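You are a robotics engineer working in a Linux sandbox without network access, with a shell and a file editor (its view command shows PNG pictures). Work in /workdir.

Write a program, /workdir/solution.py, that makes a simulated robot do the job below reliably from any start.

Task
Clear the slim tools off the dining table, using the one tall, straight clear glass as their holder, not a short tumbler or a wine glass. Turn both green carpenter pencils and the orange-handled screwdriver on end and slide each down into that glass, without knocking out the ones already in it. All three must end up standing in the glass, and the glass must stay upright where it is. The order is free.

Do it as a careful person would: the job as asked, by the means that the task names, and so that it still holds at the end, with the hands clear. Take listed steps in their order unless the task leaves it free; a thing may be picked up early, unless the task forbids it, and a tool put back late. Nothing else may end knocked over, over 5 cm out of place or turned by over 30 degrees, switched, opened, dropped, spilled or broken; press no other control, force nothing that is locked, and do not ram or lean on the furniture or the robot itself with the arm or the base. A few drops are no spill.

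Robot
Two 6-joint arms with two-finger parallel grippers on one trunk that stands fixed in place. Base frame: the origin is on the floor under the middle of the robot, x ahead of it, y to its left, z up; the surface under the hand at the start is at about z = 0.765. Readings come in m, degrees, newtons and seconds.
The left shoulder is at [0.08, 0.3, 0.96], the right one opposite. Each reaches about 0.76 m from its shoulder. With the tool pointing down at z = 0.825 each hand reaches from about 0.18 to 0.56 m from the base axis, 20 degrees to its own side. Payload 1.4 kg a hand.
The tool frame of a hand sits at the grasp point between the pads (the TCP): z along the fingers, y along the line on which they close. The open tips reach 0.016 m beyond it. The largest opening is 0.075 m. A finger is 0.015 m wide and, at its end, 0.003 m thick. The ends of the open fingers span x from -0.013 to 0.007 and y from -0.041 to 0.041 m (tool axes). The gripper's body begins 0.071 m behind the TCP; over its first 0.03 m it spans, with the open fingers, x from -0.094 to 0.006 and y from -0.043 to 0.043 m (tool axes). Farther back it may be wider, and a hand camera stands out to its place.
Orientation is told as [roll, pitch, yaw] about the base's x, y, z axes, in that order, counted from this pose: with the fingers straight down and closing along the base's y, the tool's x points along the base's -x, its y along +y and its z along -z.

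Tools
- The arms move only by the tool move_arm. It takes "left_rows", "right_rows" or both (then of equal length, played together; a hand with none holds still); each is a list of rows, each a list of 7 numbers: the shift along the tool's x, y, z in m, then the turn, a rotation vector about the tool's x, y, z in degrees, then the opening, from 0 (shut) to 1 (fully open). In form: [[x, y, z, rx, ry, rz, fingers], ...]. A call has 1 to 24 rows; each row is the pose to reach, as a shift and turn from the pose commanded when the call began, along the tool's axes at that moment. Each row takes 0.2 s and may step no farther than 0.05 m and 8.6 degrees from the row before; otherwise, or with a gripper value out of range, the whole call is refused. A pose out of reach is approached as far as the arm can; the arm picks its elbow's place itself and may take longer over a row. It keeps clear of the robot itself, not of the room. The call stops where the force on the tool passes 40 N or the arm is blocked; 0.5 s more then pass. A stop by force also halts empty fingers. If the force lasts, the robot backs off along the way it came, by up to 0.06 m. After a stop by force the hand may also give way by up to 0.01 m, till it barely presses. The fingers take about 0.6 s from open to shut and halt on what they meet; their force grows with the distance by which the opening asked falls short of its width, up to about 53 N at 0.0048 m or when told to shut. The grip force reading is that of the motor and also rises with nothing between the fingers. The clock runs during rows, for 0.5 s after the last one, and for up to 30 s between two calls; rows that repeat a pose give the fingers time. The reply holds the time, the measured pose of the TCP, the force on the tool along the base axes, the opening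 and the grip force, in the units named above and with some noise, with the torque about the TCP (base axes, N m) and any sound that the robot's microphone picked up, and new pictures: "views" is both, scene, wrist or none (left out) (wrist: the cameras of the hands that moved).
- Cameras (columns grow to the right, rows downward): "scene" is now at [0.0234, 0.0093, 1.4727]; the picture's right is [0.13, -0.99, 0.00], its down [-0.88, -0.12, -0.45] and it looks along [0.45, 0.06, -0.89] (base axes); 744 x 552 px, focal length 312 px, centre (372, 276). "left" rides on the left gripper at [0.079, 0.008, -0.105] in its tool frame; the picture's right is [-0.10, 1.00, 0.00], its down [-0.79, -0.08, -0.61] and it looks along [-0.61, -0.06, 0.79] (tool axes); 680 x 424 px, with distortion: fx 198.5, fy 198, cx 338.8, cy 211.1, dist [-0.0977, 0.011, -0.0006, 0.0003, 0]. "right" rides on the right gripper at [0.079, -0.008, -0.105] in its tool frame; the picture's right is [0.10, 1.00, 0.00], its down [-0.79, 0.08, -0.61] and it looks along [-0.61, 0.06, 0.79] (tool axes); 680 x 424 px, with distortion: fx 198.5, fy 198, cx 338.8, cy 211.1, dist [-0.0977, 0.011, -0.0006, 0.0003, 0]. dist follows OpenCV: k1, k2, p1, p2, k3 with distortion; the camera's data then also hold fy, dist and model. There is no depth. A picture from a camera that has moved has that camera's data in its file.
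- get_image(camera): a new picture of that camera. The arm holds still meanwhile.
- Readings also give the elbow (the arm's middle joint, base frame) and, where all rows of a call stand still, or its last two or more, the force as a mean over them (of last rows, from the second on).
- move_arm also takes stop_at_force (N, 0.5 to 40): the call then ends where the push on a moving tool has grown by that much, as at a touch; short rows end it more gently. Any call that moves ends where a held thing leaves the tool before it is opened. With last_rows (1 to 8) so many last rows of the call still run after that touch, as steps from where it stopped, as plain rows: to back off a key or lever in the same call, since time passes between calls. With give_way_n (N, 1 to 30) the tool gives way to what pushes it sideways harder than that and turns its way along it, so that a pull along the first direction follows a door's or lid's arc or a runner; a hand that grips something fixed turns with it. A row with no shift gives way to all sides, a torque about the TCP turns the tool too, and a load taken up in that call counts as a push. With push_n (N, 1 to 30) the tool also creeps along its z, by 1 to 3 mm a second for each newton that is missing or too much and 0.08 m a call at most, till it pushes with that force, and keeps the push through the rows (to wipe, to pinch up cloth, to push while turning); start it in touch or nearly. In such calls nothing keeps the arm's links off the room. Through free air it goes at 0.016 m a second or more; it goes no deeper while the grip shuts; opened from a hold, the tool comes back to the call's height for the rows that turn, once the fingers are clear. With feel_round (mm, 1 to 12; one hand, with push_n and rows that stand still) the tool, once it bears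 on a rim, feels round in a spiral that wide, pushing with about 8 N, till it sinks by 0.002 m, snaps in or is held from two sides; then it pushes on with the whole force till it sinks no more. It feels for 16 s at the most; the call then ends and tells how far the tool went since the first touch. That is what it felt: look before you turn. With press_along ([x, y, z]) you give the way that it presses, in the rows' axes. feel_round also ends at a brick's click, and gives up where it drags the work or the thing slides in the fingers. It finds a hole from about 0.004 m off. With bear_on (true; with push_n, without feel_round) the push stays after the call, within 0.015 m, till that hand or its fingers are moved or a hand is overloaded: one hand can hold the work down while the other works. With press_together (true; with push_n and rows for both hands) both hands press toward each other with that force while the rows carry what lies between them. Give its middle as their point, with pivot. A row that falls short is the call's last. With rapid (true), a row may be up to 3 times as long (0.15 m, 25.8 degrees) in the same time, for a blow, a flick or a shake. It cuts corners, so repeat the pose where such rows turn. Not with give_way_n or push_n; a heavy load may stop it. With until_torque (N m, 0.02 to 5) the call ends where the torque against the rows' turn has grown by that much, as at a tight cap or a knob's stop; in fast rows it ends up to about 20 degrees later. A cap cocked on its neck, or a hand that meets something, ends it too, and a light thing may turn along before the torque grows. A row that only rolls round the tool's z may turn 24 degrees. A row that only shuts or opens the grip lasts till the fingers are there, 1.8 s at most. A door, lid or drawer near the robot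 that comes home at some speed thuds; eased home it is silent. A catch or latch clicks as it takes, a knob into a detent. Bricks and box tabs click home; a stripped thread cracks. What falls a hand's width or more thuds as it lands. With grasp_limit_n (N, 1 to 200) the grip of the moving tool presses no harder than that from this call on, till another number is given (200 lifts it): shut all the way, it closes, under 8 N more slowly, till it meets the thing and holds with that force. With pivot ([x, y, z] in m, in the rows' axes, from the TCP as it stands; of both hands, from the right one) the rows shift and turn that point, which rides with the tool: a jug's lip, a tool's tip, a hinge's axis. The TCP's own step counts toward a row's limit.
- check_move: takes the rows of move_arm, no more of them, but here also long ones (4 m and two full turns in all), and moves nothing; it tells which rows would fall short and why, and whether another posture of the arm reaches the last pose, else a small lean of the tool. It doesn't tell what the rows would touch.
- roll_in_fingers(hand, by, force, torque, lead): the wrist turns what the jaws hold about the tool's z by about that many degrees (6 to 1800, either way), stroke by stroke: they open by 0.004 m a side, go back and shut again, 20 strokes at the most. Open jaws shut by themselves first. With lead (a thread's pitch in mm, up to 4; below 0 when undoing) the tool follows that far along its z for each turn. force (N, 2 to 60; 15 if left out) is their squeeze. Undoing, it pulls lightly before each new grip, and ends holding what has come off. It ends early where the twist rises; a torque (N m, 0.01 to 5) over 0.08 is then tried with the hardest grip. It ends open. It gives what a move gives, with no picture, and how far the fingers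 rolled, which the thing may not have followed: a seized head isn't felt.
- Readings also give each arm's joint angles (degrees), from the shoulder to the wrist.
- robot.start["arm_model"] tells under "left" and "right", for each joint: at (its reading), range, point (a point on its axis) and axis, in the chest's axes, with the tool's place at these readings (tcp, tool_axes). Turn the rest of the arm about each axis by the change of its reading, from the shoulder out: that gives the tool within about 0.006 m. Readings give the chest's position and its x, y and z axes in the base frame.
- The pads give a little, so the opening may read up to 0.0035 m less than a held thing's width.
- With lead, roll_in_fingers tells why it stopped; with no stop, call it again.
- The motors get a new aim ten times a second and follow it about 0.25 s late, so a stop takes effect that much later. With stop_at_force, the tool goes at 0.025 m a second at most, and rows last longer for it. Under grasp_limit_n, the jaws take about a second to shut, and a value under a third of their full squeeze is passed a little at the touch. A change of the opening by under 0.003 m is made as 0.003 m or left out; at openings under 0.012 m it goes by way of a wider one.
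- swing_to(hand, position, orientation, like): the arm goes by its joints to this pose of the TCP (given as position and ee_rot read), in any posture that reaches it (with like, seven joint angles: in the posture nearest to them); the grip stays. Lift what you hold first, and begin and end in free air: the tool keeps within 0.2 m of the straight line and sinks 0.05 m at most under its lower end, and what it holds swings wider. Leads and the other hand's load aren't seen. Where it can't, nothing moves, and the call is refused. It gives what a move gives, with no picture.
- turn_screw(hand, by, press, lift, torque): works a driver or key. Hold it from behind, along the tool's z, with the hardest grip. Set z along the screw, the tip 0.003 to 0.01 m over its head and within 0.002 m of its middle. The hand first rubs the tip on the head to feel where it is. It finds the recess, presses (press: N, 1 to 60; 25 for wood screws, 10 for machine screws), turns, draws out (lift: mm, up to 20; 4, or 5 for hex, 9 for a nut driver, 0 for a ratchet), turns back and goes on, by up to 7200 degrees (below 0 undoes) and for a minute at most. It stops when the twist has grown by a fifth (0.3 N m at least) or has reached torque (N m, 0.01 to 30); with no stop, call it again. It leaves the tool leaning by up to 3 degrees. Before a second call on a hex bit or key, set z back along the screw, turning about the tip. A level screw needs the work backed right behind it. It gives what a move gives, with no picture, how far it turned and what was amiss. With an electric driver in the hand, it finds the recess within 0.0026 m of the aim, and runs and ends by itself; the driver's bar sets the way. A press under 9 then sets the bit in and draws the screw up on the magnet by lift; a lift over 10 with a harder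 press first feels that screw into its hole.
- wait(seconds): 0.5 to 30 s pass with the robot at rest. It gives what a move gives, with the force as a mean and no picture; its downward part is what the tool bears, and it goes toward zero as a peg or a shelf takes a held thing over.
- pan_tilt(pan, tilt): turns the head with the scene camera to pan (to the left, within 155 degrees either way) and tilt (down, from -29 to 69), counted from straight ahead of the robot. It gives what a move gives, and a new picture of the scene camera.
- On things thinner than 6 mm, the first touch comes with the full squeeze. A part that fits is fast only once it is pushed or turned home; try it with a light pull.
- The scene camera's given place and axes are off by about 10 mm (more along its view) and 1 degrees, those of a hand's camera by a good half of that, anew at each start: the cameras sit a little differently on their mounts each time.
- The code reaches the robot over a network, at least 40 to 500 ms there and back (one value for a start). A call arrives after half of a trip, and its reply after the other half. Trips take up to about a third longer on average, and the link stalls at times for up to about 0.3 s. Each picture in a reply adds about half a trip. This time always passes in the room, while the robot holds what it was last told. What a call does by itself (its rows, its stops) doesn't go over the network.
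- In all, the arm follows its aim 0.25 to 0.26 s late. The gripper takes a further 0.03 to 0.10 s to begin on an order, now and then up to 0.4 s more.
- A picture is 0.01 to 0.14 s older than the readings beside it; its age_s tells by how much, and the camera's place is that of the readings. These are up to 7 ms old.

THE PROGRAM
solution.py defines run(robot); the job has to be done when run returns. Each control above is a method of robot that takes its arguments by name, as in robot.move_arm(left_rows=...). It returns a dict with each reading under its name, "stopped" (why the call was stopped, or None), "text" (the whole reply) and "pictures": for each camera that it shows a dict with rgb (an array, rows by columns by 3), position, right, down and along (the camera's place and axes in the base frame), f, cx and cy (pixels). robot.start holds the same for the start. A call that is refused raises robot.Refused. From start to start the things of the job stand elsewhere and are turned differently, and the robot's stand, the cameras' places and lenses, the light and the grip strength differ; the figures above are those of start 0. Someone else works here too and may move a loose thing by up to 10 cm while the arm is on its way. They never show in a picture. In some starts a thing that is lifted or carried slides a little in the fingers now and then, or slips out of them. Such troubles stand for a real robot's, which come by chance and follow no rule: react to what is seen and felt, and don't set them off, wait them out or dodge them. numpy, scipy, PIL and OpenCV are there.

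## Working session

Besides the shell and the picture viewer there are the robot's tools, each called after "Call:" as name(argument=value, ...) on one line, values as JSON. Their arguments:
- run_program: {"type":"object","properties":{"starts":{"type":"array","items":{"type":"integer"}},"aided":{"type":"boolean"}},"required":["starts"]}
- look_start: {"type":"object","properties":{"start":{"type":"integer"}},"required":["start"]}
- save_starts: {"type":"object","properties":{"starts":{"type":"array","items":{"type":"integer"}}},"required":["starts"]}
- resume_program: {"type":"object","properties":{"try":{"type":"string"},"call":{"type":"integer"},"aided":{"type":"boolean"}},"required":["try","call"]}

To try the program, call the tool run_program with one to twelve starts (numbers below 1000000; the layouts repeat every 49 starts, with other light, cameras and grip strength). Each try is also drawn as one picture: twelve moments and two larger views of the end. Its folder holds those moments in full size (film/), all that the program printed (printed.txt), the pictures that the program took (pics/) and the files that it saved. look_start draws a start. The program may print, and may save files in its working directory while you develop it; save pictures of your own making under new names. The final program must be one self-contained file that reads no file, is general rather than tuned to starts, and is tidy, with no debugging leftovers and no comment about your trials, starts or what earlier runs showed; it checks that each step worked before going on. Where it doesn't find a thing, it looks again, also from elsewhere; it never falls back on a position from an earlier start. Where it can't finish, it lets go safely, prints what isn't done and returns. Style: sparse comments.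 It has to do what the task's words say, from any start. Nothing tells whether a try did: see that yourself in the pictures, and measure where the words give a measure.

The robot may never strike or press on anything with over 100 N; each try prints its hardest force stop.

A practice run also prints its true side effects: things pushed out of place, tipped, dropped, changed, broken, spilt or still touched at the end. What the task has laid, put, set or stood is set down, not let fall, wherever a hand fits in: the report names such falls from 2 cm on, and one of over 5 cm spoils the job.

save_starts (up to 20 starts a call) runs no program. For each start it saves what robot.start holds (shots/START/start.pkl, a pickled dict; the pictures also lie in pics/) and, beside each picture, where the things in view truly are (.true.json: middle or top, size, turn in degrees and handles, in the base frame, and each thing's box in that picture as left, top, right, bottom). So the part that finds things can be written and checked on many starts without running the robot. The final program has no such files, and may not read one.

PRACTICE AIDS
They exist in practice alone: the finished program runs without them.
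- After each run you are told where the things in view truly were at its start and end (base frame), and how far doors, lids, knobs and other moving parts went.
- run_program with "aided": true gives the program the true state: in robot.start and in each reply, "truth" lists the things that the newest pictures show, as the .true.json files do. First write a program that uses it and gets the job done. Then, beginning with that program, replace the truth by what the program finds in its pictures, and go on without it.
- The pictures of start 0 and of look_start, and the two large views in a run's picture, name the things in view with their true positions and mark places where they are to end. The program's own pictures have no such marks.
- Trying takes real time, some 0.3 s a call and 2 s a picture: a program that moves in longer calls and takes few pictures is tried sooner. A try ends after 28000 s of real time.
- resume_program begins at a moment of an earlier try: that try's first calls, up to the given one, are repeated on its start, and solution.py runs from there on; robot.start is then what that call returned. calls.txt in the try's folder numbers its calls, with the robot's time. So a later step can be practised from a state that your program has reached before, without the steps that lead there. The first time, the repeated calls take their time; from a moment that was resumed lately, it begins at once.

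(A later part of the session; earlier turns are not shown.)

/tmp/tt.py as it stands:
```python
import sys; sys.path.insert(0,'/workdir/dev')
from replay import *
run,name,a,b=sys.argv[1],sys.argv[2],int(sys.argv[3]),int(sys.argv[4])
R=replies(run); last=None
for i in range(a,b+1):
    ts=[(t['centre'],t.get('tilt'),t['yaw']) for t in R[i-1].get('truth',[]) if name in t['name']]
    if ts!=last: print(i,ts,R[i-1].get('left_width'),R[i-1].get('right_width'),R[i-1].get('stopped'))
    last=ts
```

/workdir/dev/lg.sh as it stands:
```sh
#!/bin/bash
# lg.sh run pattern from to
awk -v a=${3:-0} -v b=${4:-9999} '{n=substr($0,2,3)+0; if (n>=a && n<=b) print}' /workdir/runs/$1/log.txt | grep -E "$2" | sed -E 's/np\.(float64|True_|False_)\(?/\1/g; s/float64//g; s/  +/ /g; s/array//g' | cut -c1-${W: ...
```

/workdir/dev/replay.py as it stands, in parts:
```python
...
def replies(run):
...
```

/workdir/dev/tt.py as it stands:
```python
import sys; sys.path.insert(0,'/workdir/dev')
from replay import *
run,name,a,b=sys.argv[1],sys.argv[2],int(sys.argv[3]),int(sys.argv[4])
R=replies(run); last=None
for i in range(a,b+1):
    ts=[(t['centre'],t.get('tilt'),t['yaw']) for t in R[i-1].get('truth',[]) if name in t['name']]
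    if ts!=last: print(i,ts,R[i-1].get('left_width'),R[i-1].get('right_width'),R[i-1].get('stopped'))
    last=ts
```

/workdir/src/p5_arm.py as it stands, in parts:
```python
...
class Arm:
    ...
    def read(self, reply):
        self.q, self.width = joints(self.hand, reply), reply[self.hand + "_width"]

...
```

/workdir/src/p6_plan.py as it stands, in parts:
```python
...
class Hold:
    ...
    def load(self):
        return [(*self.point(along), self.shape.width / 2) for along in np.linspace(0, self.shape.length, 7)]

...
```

```bash
cd /workdir && W=190 dev/lg.sh 022_start2 "PLAN|SETBACK|look|RELEASE|PLACED|hold" | grep -v "look scene" | awk 'NR>8' | grep -v "hold.*true tilt 8[0-9]" | head -70
```

```text
[ 19 63.9] look right {'pencil 2', 'glass', 'pencil 1'} | pencil 1: [3. 1.] -0d | pencil 2: [-1. 1.] 0d | screwdriver 3: [-0. -3.] -2d | glass [2. 1.]
[ 19 63.9] PLAN pencil 1 Plan(cost=3.57558060820126), hand='right', grip=Grip(at=0.065, side=-1, tilt=-35, lean=0, skew=0, cost=0.5833333333333334), target=(([ 0.4944, -0.0672, 0.7685]), ([0
[ 23 73.5] look right {'screwdriver 3', 'glass', 'pencil 1'} | pencil 1: [4. 2.] -0d | pencil 2: [-0. 2.] 1d | screwdriver 3: [-0. -2.] -2d | glass [3. 1.]
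[ 23 73.5] PLAN pencil 1 Plan(cost=3.5685205999633665), hand='right', grip=Grip(at=0.065, side=-1, tilt=-35, lean=0, skew=0, cost=0.5833333333333334), target=(([ 0.4944, -0.0672, 0.7685]), (
[ 27 86.8] look right {'screwdriver 3', 'pencil 2', 'pencil 1'} | pencil 1: [5. 2.] -0d | pencil 2: [1. 3.] 0d | screwdriver 3: [-1. -2.] -2d | glass [3. 1.]
[ 30 92.0] look right {'screwdriver 3', 'pencil 2', 'pencil 1'} | pencil 1: [6. 2.] -0d | pencil 2: [2. 3.] 0d | screwdriver 3: [-1. -1.] -2d | glass [4. 0.]
[ 34 98.5] hold [ 60.6 -5.8 0. 144.9 0. ] mid err [6. 2. 0.] true tilt 0 yaw 26.0 mine tilt 0 yaw 26 [0.481, 0.089, 0.84] 0
[ 39 105.3] hold [ 62.6 -5.2 0.4 145.8 -0.3] mid err [4. 1. 2.] true tilt 1 yaw 23.0 mine tilt 1 yaw 23 [0.481, 0.089, 0.84] 0
[ 39 105.3] look both (True, True) | pencil 2: [2. 3.] 0d | screwdriver 3: [-0. -1.] -2d | glass [4. 1.]
[ 49 128.6] PLACED pencil 4 [ 0.5477 -0.0435 0.7685]
[ 49 128.6] PLAN pencil 4 Plan(cost=0.8102893297823348), hand='left', grip=Grip(at=0.018, side=1, tilt=28, lean=0, skew=0, cost=0), target=None)
[ 53 142.2] look left {'pencil 2', 'pencil 4'} | pencil 2: [2. 2.] 0d | screwdriver 3: [ 0. -2.] -3d | pencil 4: [7. 2.] -0d | glass [4. 0.]
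[ 56 148.7] look left {'screwdriver 3', 'pencil 2', 'glass', 'pencil 4'} | pencil 2: [2. 2.] 0d | screwdriver 3: [ 1. -2.] -3d | pencil 4: [7. 2.] -0d | glass [4. 1.]
[ 56 148.7] PLAN pencil 4 Plan(cost=0.7722119478750404), hand='left', grip=Grip(at=0.018, side=1, tilt=28, lean=0, skew=0, cost=0), target=None)
[ 60 157.4] look left {'pencil 2', 'glass', 'pencil 4'} | pencil 2: [2. 1.] 0d | screwdriver 3: [ 1. -2.] -3d | pencil 4: [7. 1.] -0d | glass [4. 0.]
[ 60 157.4] PLAN pencil 4 Plan(cost=0.7759790571127478), hand='left', grip=Grip(at=0.018, side=1, tilt=28, lean=0, skew=0, cost=0), target=None)
[ 65 174.5] PLACED screwdriver 3 [0.4332 0.3076 0.7805]
[ 65 174.5] look left {'screwdriver 3', 'pencil 4', 'pencil 2'} | pencil 2: [2. 0.] 0d | screwdriver 3: [-77. 63.] 163d | pencil 4: [7. 1.] -0d | glass [ 4. -0.]
[ 68 179.8] look left {'pencil 4'} | pencil 2: [1. 0.] 0d | screwdriver 3: [-77. 62.] 163d | pencil 4: [7. 1.] -0d | glass [ 4. -0.]
[ 71 184.9] hold [13.9 8.4 0. 28.1 0. ] mid err [ 7. -1. -0.] true tilt 0 yaw 23.0 mine tilt 0 yaw 23 [0.481, 0.089, 0.84] 0
[ 77 197.6] hold [ 8.7 8.4 -1. 29.1 -0.2] mid err [ 6. -1. -5.] true tilt 91 yaw -48.0 mine tilt 89 yaw -65 [0.481, 0.089, 0.84] 0
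[ 77 197.6] look both (True, True) | pencil 2: [ 2. -1.] 0d | screwdriver 3: [-76. 62.] 163d | glass [ 5. -1.]
[ 81 204.8] look both (True, True) | pencil 2: [ 2. -1.] 0d | screwdriver 3: [-76. 62.] 163d | glass [ 5. -1.]
[ 90 217.8] look both (True, True) | pencil 2: [ 2. -1.] 0d | screwdriver 3: [-76. 62.] 163d | glass [ 5. -1.]
[ 98 230.6] RELEASE at 2.3907
[105 246.1] PLACED screwdriver 3 [0.4346 0.3018 0.7805]
[105 246.1] look left {'screwdriver 3', 'pencil 2', 'glass'} | pencil 2: [ 2. -1.] 0d | screwdriver 3: [ 2. -5.] -3d | glass [ 5. -1.]
[110 263.3] PLAN pencil 2 Plan(cost=10.381834378237969), hand='right', grip=Grip(at=0.116, side=1, tilt=-52, lean=0, skew=0, cost=2.1416666666666666), target=(([0.32 , 0.351 , 0.7685]), ([ 0
[114 275.9] look right {'pencil 2'} | pencil 2: [ 3. -0.] 0d | screwdriver 3: [ 3. -3.] -3d | glass [ 5. -1.]
[114 275.9] PLAN pencil 2 Plan(cost=10.387352607286388), hand='right', grip=Grip(at=0.116, side=1, tilt=-52, lean=0, skew=0, cost=2.1416666666666666), target=(([0.32 , 0.351 , 0.7685]), ([ 0
[117 283.8] look right {'pencil 2'} | pencil 2: [ 4. -0.] 0d | screwdriver 3: [ 3. -2.] -3d | glass [ 6. -0.]
[120 289.0] look right {'pencil 2'} | pencil 2: [4. 0.] 0d | screwdriver 3: [ 3. -2.] -3d | glass [ 6. -0.]
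[124 295.4] hold [121. 3.6 0. -52.3 0. ] mid err [ 4. 1. -0.] true tilt 0 yaw -165.0 mine tilt 0 yaw -165 [0.481, 0.089, 0.84] 0
[130 308.1] hold [125.4 1.5 -0.5 -54.3 1.9] mid err [ 2. -2. 6.] true tilt 8 yaw -91.0 mine tilt 9 yaw -92 [0.481, 0.089, 0.84] 0
[130 308.1] look both (True, True) | screwdriver 3: [ 3. -2.] -3d | glass [6. 0.]
[142 335.8] PLACED pencil 5 [0.3238 0.2923 0.7685]
[142 335.8] PLAN pencil 5 Plan(cost=0.4737480256792296), hand='left', grip=Grip(at=0.018, side=1, tilt=28, lean=0, skew=0, cost=0), target=None)
[146 348.1] look left {'screwdriver 3'} | screwdriver 3: [ 2. -1.] -3d | pencil 5: [ 4. -0.] -0d | glass [5. 1.]
[146 348.1] PLAN pencil 5 Plan(cost=0.42946879817847383), hand='left', grip=Grip(at=0.018, side=1, tilt=28, lean=0, skew=0, cost=0), target=None)
[149 356.4] PLACED pencil 5 [0.3543 0.2492 0.7685]
[149 356.4] look left {'screwdriver 3', 'pencil 5'} | screwdriver 3: [ 2. -1.] -3d | pencil 5: [ 5. -1.] 0d | glass [5. 1.]
[149 356.4] PLAN pencil 5 Plan(cost=4.498312560875913), hand='left', grip=Grip(at=0.113, side=-1, tilt=28, lean=0, skew=0, cost=2), target=None)
[153 370.4] look left {'screwdriver 3', 'pencil 5'} | screwdriver 3: [ 2. -1.] -3d | pencil 5: [ 5. -0.] -0d | glass [5. 1.]
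[156 375.6] look left {'screwdriver 3', 'pencil 5'} | screwdriver 3: [ 2. -1.] -2d | pencil 5: [5. 0.] -0d | glass [5. 1.]
[159 380.7] hold [ 117. -8.9 0. -151.6 0. ] mid err [ 7. 0. -0.] true tilt 0 yaw -85.0 mine tilt 0 yaw -84 [0.481, 0.089, 0.84] 0
[164 393.1] hold [ 116.2 -8.1 -0.4 -152. 0. ] mid err [6. 1. 2.] true tilt 90 yaw -39.0 mine tilt 89 yaw -29 [0.481, 0.089, 0.84] 0
[164 393.1] look both (True, True) | screwdriver 3: [ 2. -0.] -2d | glass [5. 1.]
[168 399.9] look both (True, True) | screwdriver 3: [ 2. -0.] -2d | glass [5. 1.]
[177 413.3] look both (True, False) | screwdriver 3: [ 2. -0.] -2d | glass [5. 1.]
[183 423.1] RELEASE at 24.9278
[190 439.0] look left {'screwdriver 3', 'glass'} | screwdriver 3: [ 3. -1.] -2d | glass [5. 1.]
[195 456.2] PLAN screwdriver 3 Plan(cost=2.7493404289056413), hand='left', grip=Grip(at=0.055, side=-1, tilt=0, lean=0, skew=0, cost=0.0), target=(([0.44 , 0.382 , 0.7805]), ([ 0., -1., 0.])
[199 471.5] look left {'screwdriver 3', 'glass'} | screwdriver 3: [ 3. -0.] -2d | glass [5. 1.]
[199 471.5] PLAN screwdriver 3 Plan(cost=2.735030411444642), hand='left', grip=Grip(at=0.055, side=-1, tilt=0, lean=0, skew=0, cost=0.0), target=(([0.44 , 0.382 , 0.7805]), ([ 0., -1., 0.]))
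[202 482.1] look left {'screwdriver 3'} | screwdriver 3: [ 3. -1.] -2d | glass [5. 1.]
[205 487.3] look left {'screwdriver 3'} | screwdriver 3: [ 3. -1.] -2d | glass [5. 1.]
[208 492.8] hold [ 55.7 6.4 0. 179.7 0. ] mid err [ 3. -1. 0.] true tilt 1 yaw -30.0 mine tilt 0 yaw -32 [0.481, 0.089, 0.84] 0
[213 503.6] hold [ 55.7 6.4 0. 179.7 0. ] mid err [ 3. 3. -0.] true tilt 1 yaw -88.0 mine tilt 0 yaw -90 [0.481, 0.089, 0.84] 0
[213 503.6] look both (True, False) | glass [5. 1.]
[223 527.4] PLACED screwdriver 6 [0.4392 0.3351 0.7805]
[223 527.4] PLAN screwdriver 6 Plan(cost=0.34862318267692194), hand='left', grip=Grip(at=0.05, side=1, tilt=25, lean=0, skew=0, cost=0.0), target=None)
[227 541.0] look left {'screwdriver 6'} | screwdriver 6: [2. 5.] -2d | glass [5. 1.]
[227 541.0] PLAN screwdriver 6 Plan(cost=0.35480387704414706), hand='left', grip=Grip(at=0.05, side=1, tilt=25, lean=0, skew=0, cost=0.0), target=None)
[230 549.0] look left {'screwdriver 6'} | screwdriver 6: [2. 4.] -2d | glass [5. 1.]
[233 554.3] look left {'screwdriver 6'} | screwdriver 6: [3. 4.] -2d | glass [5. 1.]
[236 559.4] hold [47. -3.8 0. 25.1 0. ] mid err [ 1. 4. -0.] true tilt 5 yaw -86.0 mine tilt 0 yaw -90 [0.481, 0.089, 0.84] 0
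[242 574.3] hold [43.6 0. -0.7 28.7 -4.2] mid err [11. -1. -3.] true tilt 90 yaw -113.0 mine tilt 85 yaw -87 [0.481, 0.089, 0.84] 0
[242 574.3] look both (True, True) | glass [6. 1.]
[246 580.7] hold [43.3 -0.5 -0.9 29.1 -2.8] mid err [12. -1. -4.] true tilt 90 yaw 65.0 mine tilt 84 yaw 41 [0.481, 0.089, 0.84] 0
[246 580.7] look both (True, True) | glass [6. 1.]
```

View /workdir/runs/022_start2/film.png

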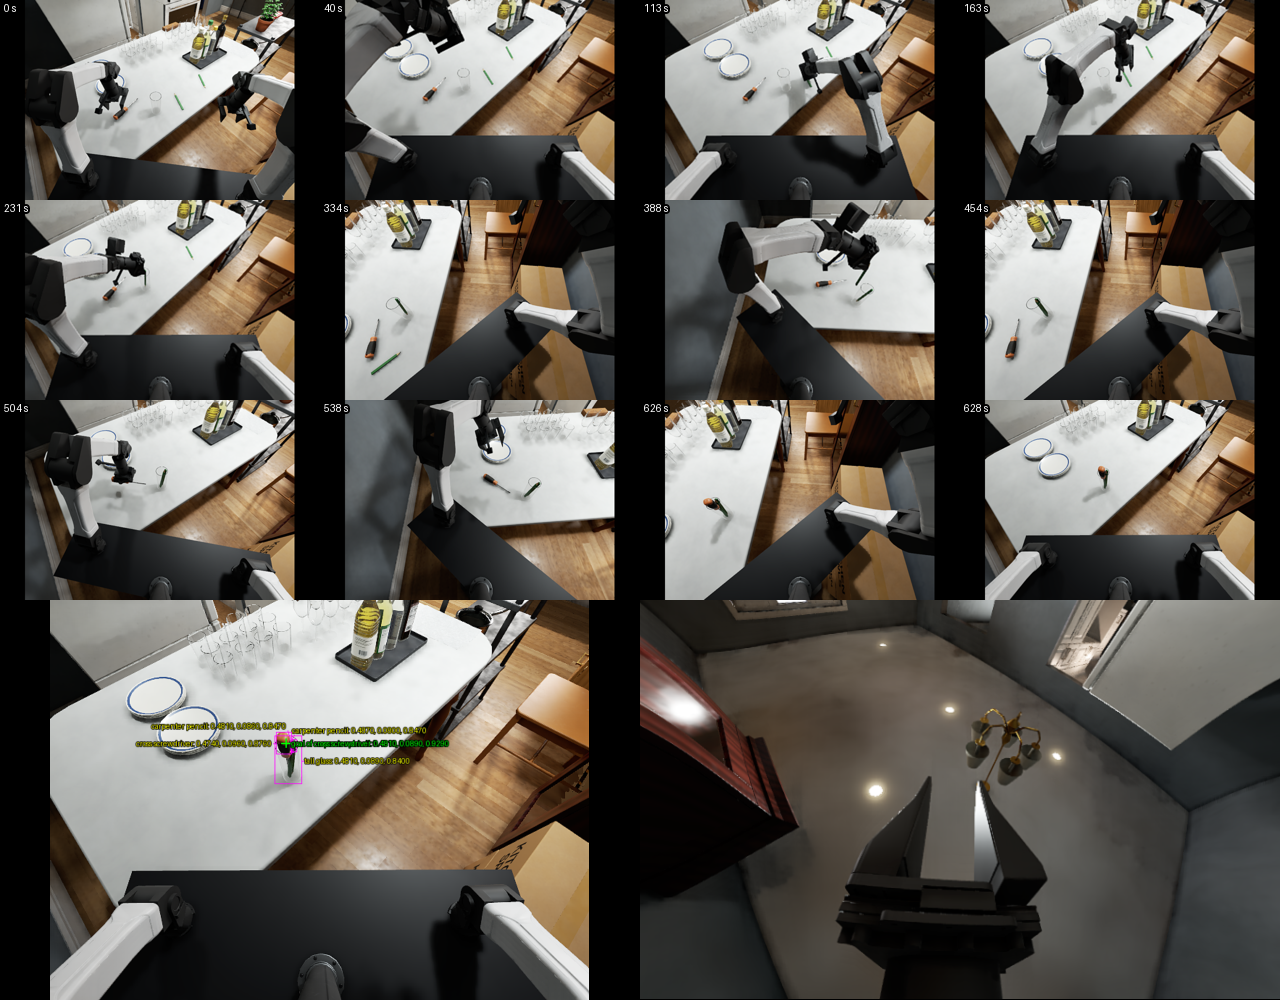

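Call:
run_program(starts=[24,25,30,31,32,33,34,35,36,37,38,39], aided=true)

```text
start 24: the program ran to its end; ended at 605 s after 237 calls; force stops 0; side effects: none; picture: runs/023_start24/film.png
truly, at the start (base frame, m): carpenter pencil middle [0.475, -0.067, 0.768], turned -45.0 degrees; tall glass middle [0.517, 0.063, 0.84], turned -30.0 degrees; carpenter pencil middle [0.292, -0.197, 0.768], turned 170.0 degrees; cross screwdriver middle [0.738, 0.25, 0.78], turned 160.0 degrees; vegetable oil bottle middle [0.328, -0.52, 0.905], turned 56.0 degrees; elderflower bottle middle [0.266, -0.583, 0.918], turned 64.0 degrees; bottle tray middle [0.233, -0.615, 0.775], turned 45.0 degrees; wine glass middle [0.51, -0.675, 0.852], turned 48.0 degrees; condiment bottle middle [0.204, -0.645, 0.885], turned 40.0 degrees; tumbler middle [0.647, -0.632, 0.813], turned 51.0 degrees; tumbler middle [0.715, -0.572, 0.813], turned 51.0 degrees; wine glass middle [0.451, -0.733, 0.852], turned 47.0 degrees; tumbler middle [0.779, -0.505, 0.813], turned 47.0 degrees
truly, at the end (base frame, m): carpenter pencil middle [0.524, 0.069, 0.847], turned -135.0 degrees; tall glass middle [0.517, 0.063, 0.84], turned -30.0 degrees; carpenter pencil middle [0.524, 0.076, 0.847], turned -45.0 degrees; cross screwdriver middle [0.511, 0.052, 0.878], turned -2.0 degrees; lid middle [0.328, -0.52, 1.036], turned 56.0 degrees; lid middle [0.266, -0.583, 1.06], turned 64.0 degrees
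Setback: the right arm was stopped: stopped in row 7 (right hand): the held thing left the tool; the commanded pose is now the measured one
All three stand in the glass.

start 25: the program ran to its end; ended at 398 s after 203 calls; force stops 0; side effects: none; picture: runs/023_start25/film.png
truly, at the start (base frame, m): carpenter pencil middle [0.482, -0.232, 0.768], turned 170.0 degrees; tall glass middle [0.502, -0.021, 0.84], turned 13.0 degrees; carpenter pencil middle [0.34, -0.415, 0.768], turned 63.0 degrees; cross screwdriver middle [0.53, 0.186, 0.78], turned -137.0 degrees; vegetable oil bottle middle [0.6, -0.536, 0.905], turned 101.0 degrees; lid middle [0.6, -0.536, 1.036], turned 101.0 degrees; elderflower bottle middle [0.6, -0.624, 0.918], turned 109.0 degrees; lid middle [0.6, -0.624, 1.06], turned 109.0 degrees; blue-rimmed plate middle [0.785, 0.15, 0.786], turned 89.0 degrees; blue-rimmed plate middle [0.784, 0.15, 0.78], turned 91.0 degrees; blue-rimmed plate middle [0.784, 0.151, 0.773], turned 91.0 degrees; bottle tray middle [0.6, -0.67, 0.775], turned 90.0 degrees
truly, at the end (base frame, m): carpenter pencil middle [0.5, -0.016, 0.847], turned -76.0 degrees; tall glass middle [0.502, -0.021, 0.84], turned 13.0 degrees; carpenter pencil middle [0.508, -0.011, 0.847], turned -121.0 degrees; cross screwdriver middle [0.497, -0.03, 0.879], turned 157.0 degrees
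Setback: the left arm was stopped: stopped in row 5 (left hand): the held thing left the tool; the commanded pose is now the measured one
All three stand in the glass.

start 30: the program ran to its end; ended at 357 s after 178 calls; force stops 0; side effects: none; picture: runs/023_start30/film.png
truly, at the start (base frame, m): carpenter pencil middle [0.321, -0.134, 0.768], turned -100.0 degrees; tall glass middle [0.444, -0.097, 0.84], turned -32.0 degrees; carpenter pencil middle [0.451, -0.329, 0.768], turned -151.0 degrees; cross screwdriver middle [0.434, 0.066, 0.78], turned -103.0 degrees; vegetable oil bottle middle [0.6, -0.586, 0.905], turned 101.0 degrees; lid middle [0.6, -0.586, 1.036], turned 101.0 degrees; elderflower bottle middle [0.6, -0.674, 0.918], turned 109.0 degrees; blue-rimmed plate middle [0.785, 0.1, 0.786], turned 89.0 degrees; blue-rimmed plate middle [0.784, 0.1, 0.78], turned 91.0 degrees; blue-rimmed plate middle [0.784, 0.101, 0.773], turned 91.0 degrees
truly, at the end (base frame, m): carpenter pencil middle [0.45, -0.086, 0.847], turned -107.0 degrees; tall glass middle [0.444, -0.097, 0.84], turned -32.0 degrees; carpenter pencil middle [0.44, -0.091, 0.847], turned -117.0 degrees; cross screwdriver middle [0.436, -0.1, 0.877], turned -44.0 degrees
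All three stand in the glass.

start 31: the program ran to its end; ended at 425 s after 206 calls; force stops 0; side effects: none; picture: runs/023_start31/film.png
truly, at the start (base frame, m): carpenter pencil middle [0.243, 0.098, 0.768], turned 76.0 degrees; tall glass middle [0.504, 0.187, 0.84], turned -110.0 degrees; carpenter pencil middle [0.255, -0.128, 0.768], turned 144.0 degrees; cross screwdriver middle [0.425, 0.495, 0.78], turned -6.0 degrees; vegetable oil bottle middle [0.55, -0.536, 0.905], turned 101.0 degrees; elderflower bottle middle [0.55, -0.624, 0.918], turned 109.0 degrees; blue-rimmed plate middle [0.735, 0.15, 0.786], turned 89.0 degrees; blue-rimmed plate middle [0.734, 0.15, 0.78], turned 91.0 degrees; blue-rimmed plate middle [0.734, 0.151, 0.773], turned 91.0 degrees; bottle tray middle [0.55, -0.67, 0.775], turned 90.0 degrees; condiment bottle middle [0.55, -0.712, 0.885], turned 85.0 degrees; wine glass middle [0.788, -0.517, 0.852], turned 93.0 degrees
truly, at the end (base frame, m): carpenter pencil middle [0.512, 0.177, 0.847], turned -28.0 degrees; tall glass middle [0.504, 0.187, 0.84], turned -110.0 degrees; carpenter pencil middle [0.5, 0.183, 0.846], turned 84.0 degrees; cross screwdriver middle [0.5, 0.195, 0.877], turned 3.0 degrees
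All three stand in the glass.

start 32: the program ran to its end; ended at 430 s after 226 calls; force stops 0; side effects: none; picture: runs/023_start32/film.png
truly, at the start (base frame, m): carpenter pencil middle [0.384, -0.191, 0.768], turned 169.0 degrees; tall glass middle [0.519, -0.09, 0.84], turned 97.0 degrees; carpenter pencil middle [0.398, -0.283, 0.768], turned -30.0 degrees; cross screwdriver middle [0.514, 0.252, 0.78], turned 127.0 degrees; vegetable oil bottle middle [0.6, -0.536, 0.905], turned 101.0 degrees; lid middle [0.6, -0.536, 1.036], turned 101.0 degrees; elderflower bottle middle [0.6, -0.624, 0.918], turned 109.0 degrees; lid middle [0.6, -0.624, 1.06], turned 109.0 degrees; blue-rimmed plate middle [0.785, 0.15, 0.786], turned 89.0 degrees; blue-rimmed plate middle [0.784, 0.15, 0.78], turned 91.0 degrees; blue-rimmed plate middle [0.784, 0.151, 0.773], turned 91.0 degrees; bottle tray middle [0.6, -0.67, 0.775], turned 90.0 degrees
truly, at the end (base frame, m): tall glass middle [0.519, -0.09, 0.84], turned 97.0 degrees; carpenter pencil middle [0.513, -0.08, 0.847], turned -124.0 degrees; cross screwdriver middle [0.515, -0.093, 0.878], turned -132.0 degrees
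Setback: the pencil is no longer where it was
All three stand in the glass.

start 33: the program ran to its end; ended at 494 s after 229 calls; force stops 0; side effects: none; picture: runs/023_start33/film.png
truly, at the start (base frame, m): carpenter pencil middle [0.34, -0.187, 0.768], turned -159.0 degrees; tall glass middle [0.438, -0.075, 0.84], turned -91.0 degrees; carpenter pencil middle [0.486, -0.335, 0.768], turned 131.0 degrees; cross screwdriver middle [0.328, 0.096, 0.78], turned 8.0 degrees; vegetable oil bottle middle [0.6, -0.536, 0.905], turned 101.0 degrees; lid middle [0.6, -0.536, 1.036], turned 101.0 degrees; elderflower bottle middle [0.6, -0.624, 0.918], turned 109.0 degrees; blue-rimmed plate middle [0.785, 0.15, 0.786], turned 89.0 degrees; blue-rimmed plate middle [0.784, 0.15, 0.78], turned 91.0 degrees; blue-rimmed plate middle [0.784, 0.151, 0.773], turned 91.0 degrees; bottle tray middle [0.6, -0.67, 0.775], turned 90.0 degrees
truly, at the end (base frame, m): carpenter pencil middle [0.443, -0.064, 0.847], turned -117.0 degrees; tall glass middle [0.438, -0.075, 0.84], turned -91.0 degrees; carpenter pencil middle [0.436, -0.069, 0.847], turned 76.0 degrees; cross screwdriver middle [0.43, -0.077, 0.877], turned -35.0 degrees
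All three stand in the glass.

start 34: the program ran to its end; ended at 385 s after 181 calls; force stops 0; side effects: none; picture: runs/023_start34/film.png
truly, at the start (base frame, m): carpenter pencil middle [0.407, -0.42, 0.768], turned -177.0 degrees; tall glass middle [0.505, -0.22, 0.84], turned -8.0 degrees; carpenter pencil middle [0.33, -0.562, 0.768], turned 35.0 degrees; cross screwdriver middle [0.328, 0.075, 0.78], turned -94.0 degrees; vegetable oil bottle middle [0.55, -0.586, 0.905], turned 101.0 degrees; lid middle [0.55, -0.586, 1.036], turned 101.0 degrees; elderflower bottle middle [0.55, -0.674, 0.918], turned 109.0 degrees; blue-rimmed plate middle [0.735, 0.1, 0.786], turned 89.0 degrees; blue-rimmed plate middle [0.734, 0.1, 0.78], turned 91.0 degrees; blue-rimmed plate middle [0.734, 0.101, 0.773], turned 91.0 degrees; lid middle [0.55, -0.674, 1.06], turned 109.0 degrees
truly, at the end (base frame, m): carpenter pencil middle [0.514, -0.21, 0.847], turned -123.0 degrees; tall glass middle [0.505, -0.22, 0.84], turned -8.0 degrees; carpenter pencil middle [0.513, -0.219, 0.847], turned -146.0 degrees; cross screwdriver middle [0.494, -0.209, 0.879], turned -160.0 degrees
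All three stand in the glass.

start 35: the program ran to its end; ended at 424 s after 211 calls; force stops 0; side effects: none; picture: runs/023_start35/film.png
truly, at the start (base frame, m): carpenter pencil middle [0.356, 0.001, 0.768], turned -154.0 degrees; tall glass middle [0.442, 0.103, 0.84], turned 1.0 degrees; carpenter pencil middle [0.297, -0.3, 0.768], turned 61.0 degrees; cross screwdriver middle [0.349, 0.331, 0.78], turned -127.0 degrees; vegetable oil bottle middle [0.6, -0.536, 0.905], turned 101.0 degrees; lid middle [0.6, -0.536, 1.036], turned 101.0 degrees; elderflower bottle middle [0.6, -0.624, 0.918], turned 109.0 degrees; blue-rimmed plate middle [0.785, 0.15, 0.786], turned 89.0 degrees; blue-rimmed plate middle [0.784, 0.15, 0.78], turned 91.0 degrees; blue-rimmed plate middle [0.784, 0.151, 0.773], turned 91.0 degrees; bottle tray middle [0.6, -0.67, 0.775], turned 90.0 degrees
truly, at the end (base frame, m): carpenter pencil middle [0.445, 0.116, 0.847], turned -98.0 degrees; tall glass middle [0.442, 0.103, 0.84], turned 1.0 degrees; carpenter pencil middle [0.448, 0.105, 0.847], turned 77.0 degrees; cross screwdriver middle [0.432, 0.103, 0.877], turned -73.0 degrees
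All three stand in the glass.

start 36: the program ran to its end; ended at 580 s after 283 calls; force stops 0; side effects: none; picture: runs/023_start36/film.png
truly, at the start (base frame, m): carpenter pencil middle [0.552, -0.097, 0.768], turned 165.0 degrees; tall glass middle [0.703, -0.019, 0.84], turned -32.0 degrees; carpenter pencil middle [0.543, -0.401, 0.768], turned 114.0 degrees; cross screwdriver middle [0.498, 0.351, 0.78], turned -35.0 degrees; vegetable oil bottle middle [0.6, -0.536, 0.905], turned 101.0 degrees; lid middle [0.6, -0.536, 1.036], turned 101.0 degrees; elderflower bottle middle [0.6, -0.624, 0.918], turned 109.0 degrees; blue-rimmed plate middle [0.785, 0.15, 0.786], turned 89.0 degrees; blue-rimmed plate middle [0.784, 0.15, 0.78], turned 91.0 degrees; blue-rimmed plate middle [0.784, 0.151, 0.773], turned 91.0 degrees; bottle tray middle [0.6, -0.67, 0.775], turned 90.0 degrees
truly, at the end (base frame, m): carpenter pencil middle [0.714, -0.013, 0.847], turned -108.0 degrees; tall glass middle [0.703, -0.019, 0.84], turned -32.0 degrees; carpenter pencil middle [0.699, -0.014, 0.847], turned -77.0 degrees; cross screwdriver middle [0.7, -0.024, 0.878], turned -31.0 degrees
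Setback: the pencil did not slide down
All three stand in the glass.

start 37: the program ran to its end; ended at 443 s after 224 calls; force stops 0; side effects: none; picture: runs/023_start37/film.png
truly, at the start (base frame, m): carpenter pencil middle [0.333, -0.36, 0.768], turned -49.0 degrees; tall glass middle [0.406, -0.136, 0.84], turned -48.0 degrees; carpenter pencil middle [0.485, -0.378, 0.768], turned 8.0 degrees; cross screwdriver middle [0.409, 0.15, 0.78], turned 143.0 degrees; vegetable oil bottle middle [0.6, -0.536, 0.905], turned 101.0 degrees; lid middle [0.6, -0.536, 1.036], turned 101.0 degrees; elderflower bottle middle [0.6, -0.624, 0.918], turned 109.0 degrees; lid middle [0.6, -0.624, 1.06], turned 109.0 degrees; blue-rimmed plate middle [0.785, 0.15, 0.786], turned 89.0 degrees; blue-rimmed plate middle [0.784, 0.15, 0.78], turned 91.0 degrees; blue-rimmed plate middle [0.784, 0.151, 0.773], turned 91.0 degrees; bottle tray middle [0.6, -0.67, 0.775], turned 90.0 degrees
truly, at the end (base frame, m): carpenter pencil middle [0.402, -0.132, 0.847], turned -121.0 degrees; tall glass middle [0.406, -0.136, 0.84], turned -48.0 degrees; carpenter pencil middle [0.41, -0.126, 0.847], turned -116.0 degrees; cross screwdriver middle [0.405, -0.141, 0.878], turned 20.0 degrees
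Setback: the pencil is no longer where it was
All three stand in the glass.

start 38: the program ran to its end; ended at 526 s after 238 calls; force stops 0; side effects: none; picture: runs/023_start38/film.png
truly, at the start (base frame, m): carpenter pencil middle [0.501, -0.152, 0.768], turned -54.0 degrees; tall glass middle [0.433, -0.004, 0.84], turned 106.0 degrees; carpenter pencil middle [0.322, -0.19, 0.768], turned 118.0 degrees; cross screwdriver middle [0.593, 0.22, 0.78], turned 79.0 degrees; vegetable oil bottle middle [0.187, -0.591, 0.905], turned 56.0 degrees; tumbler middle [0.638, -0.576, 0.813], turned 47.0 degrees; tumbler middle [0.708, -0.51, 0.813], turned 46.0 degrees; lid middle [0.187, -0.591, 1.036], turned 56.0 degrees; tumbler middle [0.574, -0.643, 0.813], turned 51.0 degrees; blue-rimmed plate middle [0.803, -0.237, 0.786], turned 44.0 degrees; tumbler middle [0.505, -0.703, 0.813], turned 51.0 degrees; blue-rimmed plate middle [0.802, -0.236, 0.78], turned 46.0 degrees; blue-rimmed plate middle [0.803, -0.236, 0.773], turned 46.0 degrees; elderflower bottle middle [0.124, -0.653, 0.918], turned 64.0 degrees; wine glass middle [0.369, -0.746, 0.852], turned 48.0 degrees
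truly, at the end (base frame, m): tall glass middle [0.433, -0.004, 0.84], turned 105.0 degrees; cross screwdriver middle [0.425, -0.002, 0.876], turned -68.0 degrees
Setback: the pencil is no longer where it was
Setback: the right arm was stopped: stopped in row 13 (right hand): the held thing left the tool; the commanded pose is now the measured one
Setback: the left arm was stopped: stopped in row 10 (left hand): the held thing left the tool; the commanded pose is now the measured one
All three stand in the glass.

start 39: the program ran to its end; ended at 419 s after 207 calls; force stops 0; side effects: none; picture: runs/023_start39/film.png
truly, at the start (base frame, m): carpenter pencil middle [0.435, -0.355, 0.768], turned -73.0 degrees; tall glass middle [0.412, -0.223, 0.84], turned -10.0 degrees; carpenter pencil middle [0.517, -0.445, 0.768], turned -113.0 degrees; cross screwdriver middle [0.359, -0.038, 0.78], turned 40.0 degrees; vegetable oil bottle middle [0.6, -0.586, 0.905], turned 101.0 degrees; elderflower bottle middle [0.6, -0.674, 0.918], turned 109.0 degrees; condiment bottle middle [0.6, -0.762, 0.885], turned 85.0 degrees; bottle tray middle [0.6, -0.72, 0.775], turned 90.0 degrees; lid middle [0.6, -0.586, 1.036], turned 101.0 degrees; blue-rimmed plate middle [0.785, 0.1, 0.786], turned 89.0 degrees
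truly, at the end (base frame, m): tall glass middle [0.412, -0.223, 0.84], turned -10.0 degrees; carpenter pencil middle [0.425, -0.224, 0.847], turned -112.0 degrees; cross screwdriver middle [0.406, -0.218, 0.877], turned -76.0 degrees
All three stand in the glass.
```

```bash
cd /workdir && cat > dev/sumup.py <<'E'
import sys,glob,pickle,re,numpy as np
for d in sorted(glob.glob('/workdir/runs/'+sys.argv[1]+'*/replies.pkl'),key=lambda p:(p.split('/')[3][:3],int(p.split('/')[3].split('start')[1]))):
    R=[]
    with open(d,'rb') as f:
        while True:
            try: R.append(pickle.load(f))
            except EOFError: break
    g0=None; gmax=0; gt=0; inside=0; last=None
    for i,r in enumerate(R):
        T=r.get('truth') or []
        for t in T:
            if t['name']=='tall glass':
                g=np.array(t['centre']); g0=g if g0 is None else g0; gmax=max(gmax,np.linalg.norm(g-g0)); gt=max(gt,t.get('tilt') or 0)
        if r.get('pictures') and g0 is not None:
            P=[t for t in T if 'pencil' in t['name'] and np.linalg.norm((np.array(t['centre'])-g)[:2])<0.03 and t['centre'][2]<0.853]
            if len(P)==2: last=i+1
    log=open(d.replace('replies.pkl','log.txt')).read()
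    rel=[round(float(x)) for x in re.findall(r'RELEASE at (\S+)',log)]
    sb=[f"{a.strip()}:{b[:34]}" for a,b in re.findall(r'\[\s*(\d+)[^\]]*\] SETBACK (.*)',log)]
    print(d.split('/')[3],'n',len(R),'2 in glass last seen',last,'glass moved %.0f tilt %s'%(gmax*1000,gt),'rel',rel,sb)
E
python3 dev/sumup.py 023
```

```text
023_start24 n 238 2 in glass last seen 238 glass moved 0 tilt 0 rel [5, 11, -1] ['180:the right arm was stopped: stopped']
023_start25 n 204 2 in glass last seen 204 glass moved 0 tilt 0 rel [6, 17, -4] ['148:the left arm was stopped: stopped ']
023_start30 n 179 2 in glass last seen 179 glass moved 0 tilt 0 rel [9, 16, -6] []
023_start31 n 207 2 in glass last seen 207 glass moved 0 tilt 0 rel [16, 16, -1] []
023_start32 n 227 2 in glass last seen 227 glass moved 0 tilt 0 rel [11, 13, -3] ['107:the pencil is no longer where it w']
023_start33 n 230 2 in glass last seen 230 glass moved 0 tilt 0 rel [4, 14, -8] []
023_start34 n 182 2 in glass last seen 182 glass moved 0 tilt 0 rel [10, 9, -6] []
023_start35 n 212 2 in glass last seen 212 glass moved 0 tilt 0 rel [7, 16, -1] []
023_start36 n 284 2 in glass last seen 284 glass moved 2 tilt 1 rel [88, 10, 16, 3] ['79:the pencil did not slide down']
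023_start37 n 225 2 in glass last seen 225 glass moved 0 tilt 0 rel [6, 9, 1] ['26:the pencil is no longer where it w']
023_start38 n 239 2 in glass last seen 239 glass moved 0 tilt 0 rel [5, 23, -5] ['80:the pencil is no longer where it w', '102:the right arm was stopped: stopped', '184:the left arm was stopped: stopped ']
023_start39 n 208 2 in glass last seen 208 glass moved 0 tilt 0 rel [-1, 17, -4] []
```

```bash
cd /workdir && W=200 dev/lg.sh 023_start36 "PLAN|SETBACK|look|RELEASE|PLACED|hold|down|entry|held|fit|heading" 58 84; echo; for a in "32 99 108" "37 18 27" "38 72 81"; do set -- $a; echo $1; W=220 dev/lg.sh 023_start$1 "SETBACK|look|PLACED|lying pencil" $2 $3; done
```

```text
[ 62 140.5] held scene [False True] [[-0.0, -1.0, -31.0], [-0.0, -1.0, -5.0]]
[ 62 140.5] held right [False False] [[0.0, -1.0, -16.0], [0.0, -0.0, -1.0]]
[ 62 140.5] fit line [0.1)]
[ 62 140.5] fit line [0.3)]
[ 62 140.5] fit marks 0.3
[ 62 140.5] fit marks 0.0
[ 62 140.5] hold [ 8.9 3.9 -0.5 9.6 0. ] mid err [-9. -6. -1.] true tilt 89 yaw -130.0 mine tilt 89 yaw -141 [0.703, -0.019, 0.84] 0
[ 62 140.5] look both (True, True) | pencil 1: [-8. -3.] -1d | screwdriver 3: [-3. -8.] -3d | glass [-6. -6.]
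[ 62 140.5] heading 45.0 0.2022
[ 62 140.5] entry [ -4. -16.] [-1. -5.] 1.6022
[ 66 148.4] held scene [False True] [[0.0, -2.0, -25.0], [0.0, -1.0, 1.0]]
[ 66 148.4] held right [False False] [[-0.0, -1.0, -13.0], [-1.0, 1.0, 2.0]]
[ 66 148.4] fit line [0.1)]
[ 66 148.4] fit line [0.7)]
[ 66 148.4] fit marks 0.2
[ 66 148.4] fit marks 0.0
[ 66 148.4] hold [ 9.7 3.8 -0.3 9.1 0.1] mid err [-9. -8. -1.] true tilt 87 yaw -84.0 mine tilt 85 yaw -95 [0.703, -0.019, 0.84] 0
[ 66 148.4] look both (True, True) | pencil 1: [-8. -3.] -1d | screwdriver 3: [-3. -8.] -3d | glass [-6. -6.]
[ 68 152.6] down 0.917 3.0044
[ 68 152.6] hold [ 9.7 3.8 -0.3 9.1 0.1] mid err [ -9. -11. -1.] true tilt 86 yaw -99.0 mine tilt 85 yaw -107 [0.703, -0.019, 0.84] 0
[ 69 153.9] down 0.905 -2.0228
[ 69 153.9] hold [ 9.7 3.8 -0.3 9.1 0.1] mid err [-10. -11. -2.] true tilt 86 yaw -99.0 mine tilt 85 yaw -108 [0.703, -0.019, 0.84] 0
[ 70 155.2] down 0.893 -2.063
[ 70 155.2] hold [ 9.7 3.8 -0.3 9.1 0.1] mid err [ -8. -12. -2.] true tilt 87 yaw -92.0 mine tilt 85 yaw -99 [0.703, -0.019, 0.84] 0
[ 71 156.3] down 0.881 4.0359
[ 71 156.3] hold [ 9.7 3.8 -0.3 9.1 0.1] mid err [ -8. -12. -1.] true tilt 86 yaw -102.0 mine tilt 85 yaw -109 [0.703, -0.019, 0.84] 0
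[ 72 157.6] down 0.869 -5.3792
[ 72 157.6] hold [ 9.7 3.8 -0.3 9.1 0.1] mid err [ -8. -12. -4.] true tilt 87 yaw -97.0 mine tilt 85 yaw -105 [0.703, -0.019, 0.84] 0
[ 75 160.3] held scene [False True] [[-1.0, 1.0, -26.0], [-0.0, 4.0, 2.0]]
[ 75 160.3] held right [False False] [[-0.0, -1.0, -14.0], [-0.0, 0.0, 2.0]]
[ 75 160.3] fit line [2.6)]
[ 75 160.3] fit line [0.2)]
[ 75 160.3] fit marks 0.0
[ 75 160.3] fit marks 0.0
[ 75 160.3] hold [ 9.6 4.3 -0.2 11.1 0.2] mid err [-7. -8. -2.] true tilt 87 yaw -97.0 mine tilt 87 yaw -89 [0.703, -0.019, 0.84] 0
[ 75 160.3] look both (True, True) | pencil 1: [-8. -3.] -1d | screwdriver 3: [-3. -8.] -3d | glass [-6. -6.]
[ 76 162.6] down 0.857 8.3773
[ 77 163.7] down again 0.857 6.1613
[ 77 163.7] hold [ 9.6 4.3 -0.2 11.1 0.2] mid err [-9. -5. -4.] true tilt 85 yaw -103.0 mine tilt 85 yaw -100 [0.703, -0.019, 0.84] 0
[ 78 164.8] RELEASE at 88.4449
[ 79 168.1] SETBACK the pencil did not slide down
[ 80 169.4] heading 37.5 0.4929
[ 84 175.7] held scene [False True] [[-0.0, -2.0, -30.0], [-0.0, -3.0, -4.0]]
[ 84 175.7] held right [False False] [[-0.0, 0.0, -14.0], [-0.0, 0.0, 0.0]]
[ 84 175.7] fit line [0.7)]
[ 84 175.7] fit line [0.0)]
[ 84 175.7] fit marks 0.1
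[ 84 175.7] fit marks 0.0
[ 84 175.7] hold [ 7.5 3.3 -0.2 10.2 0.1] mid err [-9. -6. -2.] true tilt 89 yaw -132.0 mine tilt 89 yaw -139 [0.703, -0.019, 0.84] 0
[ 84 175.7] look both (True, True) | pencil 1: [-8. -3.] -1d | screwdriver 3: [-3. -8.] -3d | glass [-6. -6.]
[ 84 175.7] heading 37.5 0.1662
[ 84 175.7] entry [ 10. -13.] [10. 1.] 1.3194

32
[100 202.6] lying pencil [(([ 0.387, -0.251]), False_, 0.0)] [(6.0, 0, 0)]
[100 202.6] look right {'screwdriver 3', 'pencil 4'} | screwdriver 3: [-5. 5.] 2d | pencil 4: [3. 4.] 1d | glass [-0. 7.]
[103 210.3] lying pencil [(([ 0.395, -0.268]), True_, 1.6)] [(2.1, 0, 0)]
[103 210.3] look right {'screwdriver 3', 'pencil 4'} | screwdriver 3: [-5. 5.] 2d | pencil 4: [2. 4.] 0d | glass [-1. 7.]
[106 214.5] lying pencil [(([ 0.468, -0.287]), False_, 0.0)] [(3892.0, 0, 0)]
[106 214.5] look right set() | screwdriver 3: [-5. 5.] 2d | pencil 4: [-73. 24.] 1d | glass [-1. 7.]
[107 214.5] lying pencil [(([ 0.456, -0.256]), False_, 0.0)] [(2622.6, 0, 0)]
[107 214.5] look scene {'screwdriver 3', 'glass'} | screwdriver 3: [-5. 5.] 2d | pencil 4: [-73. 24.] 1d | glass [-1. 7.]
[107 214.5] SETBACK the pencil is no longer where it was
37
[ 18 49.7] lying pencil [(([ 0.327, -0.354]), True_, 1.1), (([ 0.458, -0.381]), False_, 0.0)] [(0.9, 0, 0), (4.9, 1, 1)]
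[ 18 49.7] look scene {'pencil 1', 'screwdriver 3', 'pencil 2'} | pencil 1: [ 1. -1.] 0d | pencil 2: [0. 3.] 0d | screwdriver 3: [-1. -2.] 0d | glass [-1. 1.]
[ 20 52.5] lying pencil [(([ 0.476, -0.378]), True_, 1.6), (([ 0.327, -0.353]), True_, 1.5)] [(0.6, 0, 1), (0.3, 1, 0)]
[ 20 52.5] look right {'pencil 1', 'glass', 'screwdriver 3', 'pencil 2'} | pencil 1: [ 1. -1.] 0d | pencil 2: [0. 3.] 0d | screwdriver 3: [-0. -1.] -1d | glass [-1. 0.]
[ 23 59.7] lying pencil [(([ 0.327, -0.352]), True_, 1.8), (([ 0.468, -0.377]), False_, 0.0)] [(1.5, 0, 0), (4.6, 1, 1)]
[ 23 59.7] look right {'pencil 1', 'screwdriver 3', 'pencil 2'} | pencil 1: [ 1. -0.] 0d | pencil 2: [-0. 3.] 0d | screwdriver 3: [-1. -1.] -1d | glass [-2. -0.]
[ 26 64.2] lying pencil [(([ 0.366, -0.299]), True_, 1.9), (([ 0.44 , -0.379]), False_, 0.0)] [(3812.5, 0, 0), (11433.5, 0, 1), (14.6, 1, 1)]
[ 26 64.2] PLACED pencil 1 [ 0.3658 -0.2986 0.7685]
[ 26 64.2] look right {'pencil 1', 'pencil 2'} | pencil 1: [-1. -0.] -0d | pencil 2: [-2. 3.] 0d | screwdriver 3: [-1. -1.] -1d | glass [-3. -1.]
[ 26 64.2] SETBACK the pencil is no longer where it was
38
[ 72 168.5] lying pencil [(([ 0.496, -0.138]), True_, 0.8)] [(0.1, 0, 0)]
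[ 72 168.5] look scene {'screwdriver 3', 'glass', 'pencil 2'} | pencil 2: [1. 5.] 0d | screwdriver 3: [-3. 8.] 0d | glass [0. 5.]
[ 74 171.8] lying pencil [(([ 0.497, -0.135]), True_, 2.0)] [(1.2, 0, 0)]
[ 74 171.8] look right {'screwdriver 3', 'pencil 2'} | pencil 2: [2. 6.] 0d | screwdriver 3: [-3. 9.] 0d | glass [0. 5.]
[ 77 181.4] lying pencil [(([ 0.498, -0.137]), True_, 1.8)] [(1.6, 0, 0)]
[ 77 181.4] look right {'screwdriver 3', 'pencil 2'} | pencil 2: [2. 6.] 1d | screwdriver 3: [-3. 9.] 0d | glass [1. 6.]
[ 80 186.2] lying pencil [(([ 0.455, -0.098]), True_, 2.0)] [(1079.6, 0, 0)]
[ 80 186.2] PLACED pencil 2 [ 0.4551 -0.0983 0.7685]
[ 80 186.2] look right {'screwdriver 3', 'pencil 2'} | pencil 2: [3. 5.] 0d | screwdriver 3: [-3. 9.] 0d | glass [1. 6.]
[ 80 186.2] SETBACK the pencil is no longer where it was
```

```bash
cd /workdir && W=200 dev/lg.sh 023_start36 "move|down" 67 98; python3 dev/tt.py 023_start36 "tall glass" 60 284 | awk '{k=$2 $3 $4 $5 $6 $7 $8; if (k!=p) print; p=k}' | cut -c1-160 | head -20
```

```text
[ 67 151.1] move r [ 0.693 -0.017 1.07 ] lag [ 3.4 1.8 -15.2] q [ 18. 52. -47. 6. 27. -7.] w 0.0118 F [11.0, 4.0, 1.5] 
[ 68 152.6] move r [ 0.688 -0.021 1.075] lag [ 2.9 1.6 -12.1] q [ 18. 49. -41. 2. 27. -7.] w 0.0118 F [9.3, 4.0, 1.7] 
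[ 68 152.6] down 0.917 3.0044
[ 69 153.9] move r [ 0.686 -0.02 1.058] lag [ 0.8 1.9 -14.2] q [ 18. 48. -36. -2. 27. -7.] w 0.0118 F [-1.7, 0.8, 0.0] 
[ 69 153.9] down 0.905 -2.0228
[ 70 155.2] move r [ 0.688 -0.021 1.046] lag [-0.4 2.4 -7. ] q [ 18. 49. -33. -6. 27. -7.] w 0.0118 F [6.3, 1.9, 1.1] 
[ 70 155.2] down 0.893 -2.063
[ 71 156.3] move r [ 0.687 -0.022 1.04 ] lag [ 0.4 2.9 -12.1] q [ 18. 48. -32. -6. 27. -7.] w 0.0118 F [6.9, 2.1, -0.3] 
[ 71 156.3] down 0.881 4.0359
[ 72 157.6] move r [ 0.687 -0.023 1.018] lag [-0.3 3. -6. ] q [ 18. 49. -28. -11. 27. -7.] w 0.0118 F [5.3, 2.2, 0.9] 
[ 72 157.6] down 0.869 -5.3792
[ 76 162.6] move r [ 0.688 -0.028 1.02 ] lag [-2.4 2.5 -1.1] q [ 18. 49. -29. -8. 27. -8.] w 0.0118 F [-0.8, 0.7, -0.6] 
[ 76 162.6] down 0.857 8.3773
[ 77 163.7] move r [ 0.687 -0.025 1.018] lag [-1.5 0.6 6. ] q [ 18. 49. -29. -8. 27. -8.] w 0.0118 F [-2.0, -1.1, 0.3] 
[ 77 163.7] down again 0.857 6.1613
[ 78 164.8] move r [ 0.687 -0.026 1.02 ] lag [-0.9 0.4 -6.3] q [ 18. 49. -29. -7. 27. -8.] w 0.0118 F [-0.6, -0.8, -0.2] 
[ 79 168.1] move r [ 0.689 -0.019 1.113] lag [-1.3 -1.5 3.1] q [ 18. 55. -63. 19. 27. -8.] w 0.0118 F [-12.8, -4.0, -4.5] 
[ 79 168.1] SETBACK the pencil did not slide down
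[ 80 169.4] move r [ 0.689 -0.019 1.119] lag [-1.3 -1.5 8.6] q [ 18. 55. -63. 19. 27. -8.] w 0.0118 F [-10.6, -3.8, -4.1] 
[ 81 173.0] move r [ 0.637 -0.064 1.101] lag [2.5 0.1 0.7] q [ 17. 29. -10. -12. 21. -2.] w 0.0118 F [7.3, 1.1, 1.5] 
[ 85 181.1] move r [ 0.697 -0.007 1.101] lag [-0.7 -3.9 5.9] q [ 21. 53. -54. 10. 16. -6.] w 0.0118 F [-9.6, -4.9, -3.0] 
[ 89 186.5] move r [ 0.696 -0.003 1.079] lag [ 1.7 -0.8 -10. ] q [ 22. 53. -49. 7. 16. -6.] w 0.0118 F [11.5, 3.7, 3.0] 
[ 90 188.0] move r [ 0.695 -0.006 1.071] lag [ 0.6 2.9 -12.8] q [ 22. 50. -42. 1. 16. -7.] w 0.0118 F [9.2, 2.8, 1.1] 
[ 90 188.0] down 0.917 -2.8065
[ 91 189.3] move r [ 0.695 -0.007 1.063] lag [ 0.1 3.5 -12.3] q [ 21. 49. -38. -2. 16. -6.] w 0.0118 F [8.9, 3.5, 1.5] 
[ 91 189.3] down 0.905 0.4533
[ 92 190.4] move r [ 0.694 -0.011 1.051] lag [ -1.7 2.2 -11.4] q [ 21. 49. -35. -5. 17. -7.] w 0.0118 F [7.8, 3.7, 1.4] 
[ 92 190.4] down 0.893 0.6428
[ 93 191.7] move r [ 0.696 -0.011 1.043] lag [-2.5 1.6 6.1] q [ 21. 49. -33. -8. 17. -7.] w 0.0118 F [2.4, 0.7, 2.5] 
[ 93 191.7] down 0.881 4.7577
[ 94 192.8] move r [ 0.695 -0.01 1.04 ] lag [-1.2 0.6 10.7] q [ 21. 49. -32. -8. 17. -6.] w 0.0118 F [-1.1, 0.0, 0.4] 
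[ 94 192.8] down again 0.881 2.4032
[ 95 194.1] move r [ 0.695 -0.011 1.024] lag [-2.5 3.4 6.1] q [ 21. 50. -30. -10. 17. -7.] w 0.0118 F [2.9, 1.2, 1.6] 
[ 95 194.1] down 0.869 -2.4006
60 [([0.703, -0.019, 0.84], 0, -32.0)] 0.0749 0.0118 None
275 [([0.702, -0.018, 0.841], 1, -32.0)] 0.0317 0.0746 None
276 [([0.703, -0.019, 0.84], 0, -32.0)] 0.0429 0.0746 None
```

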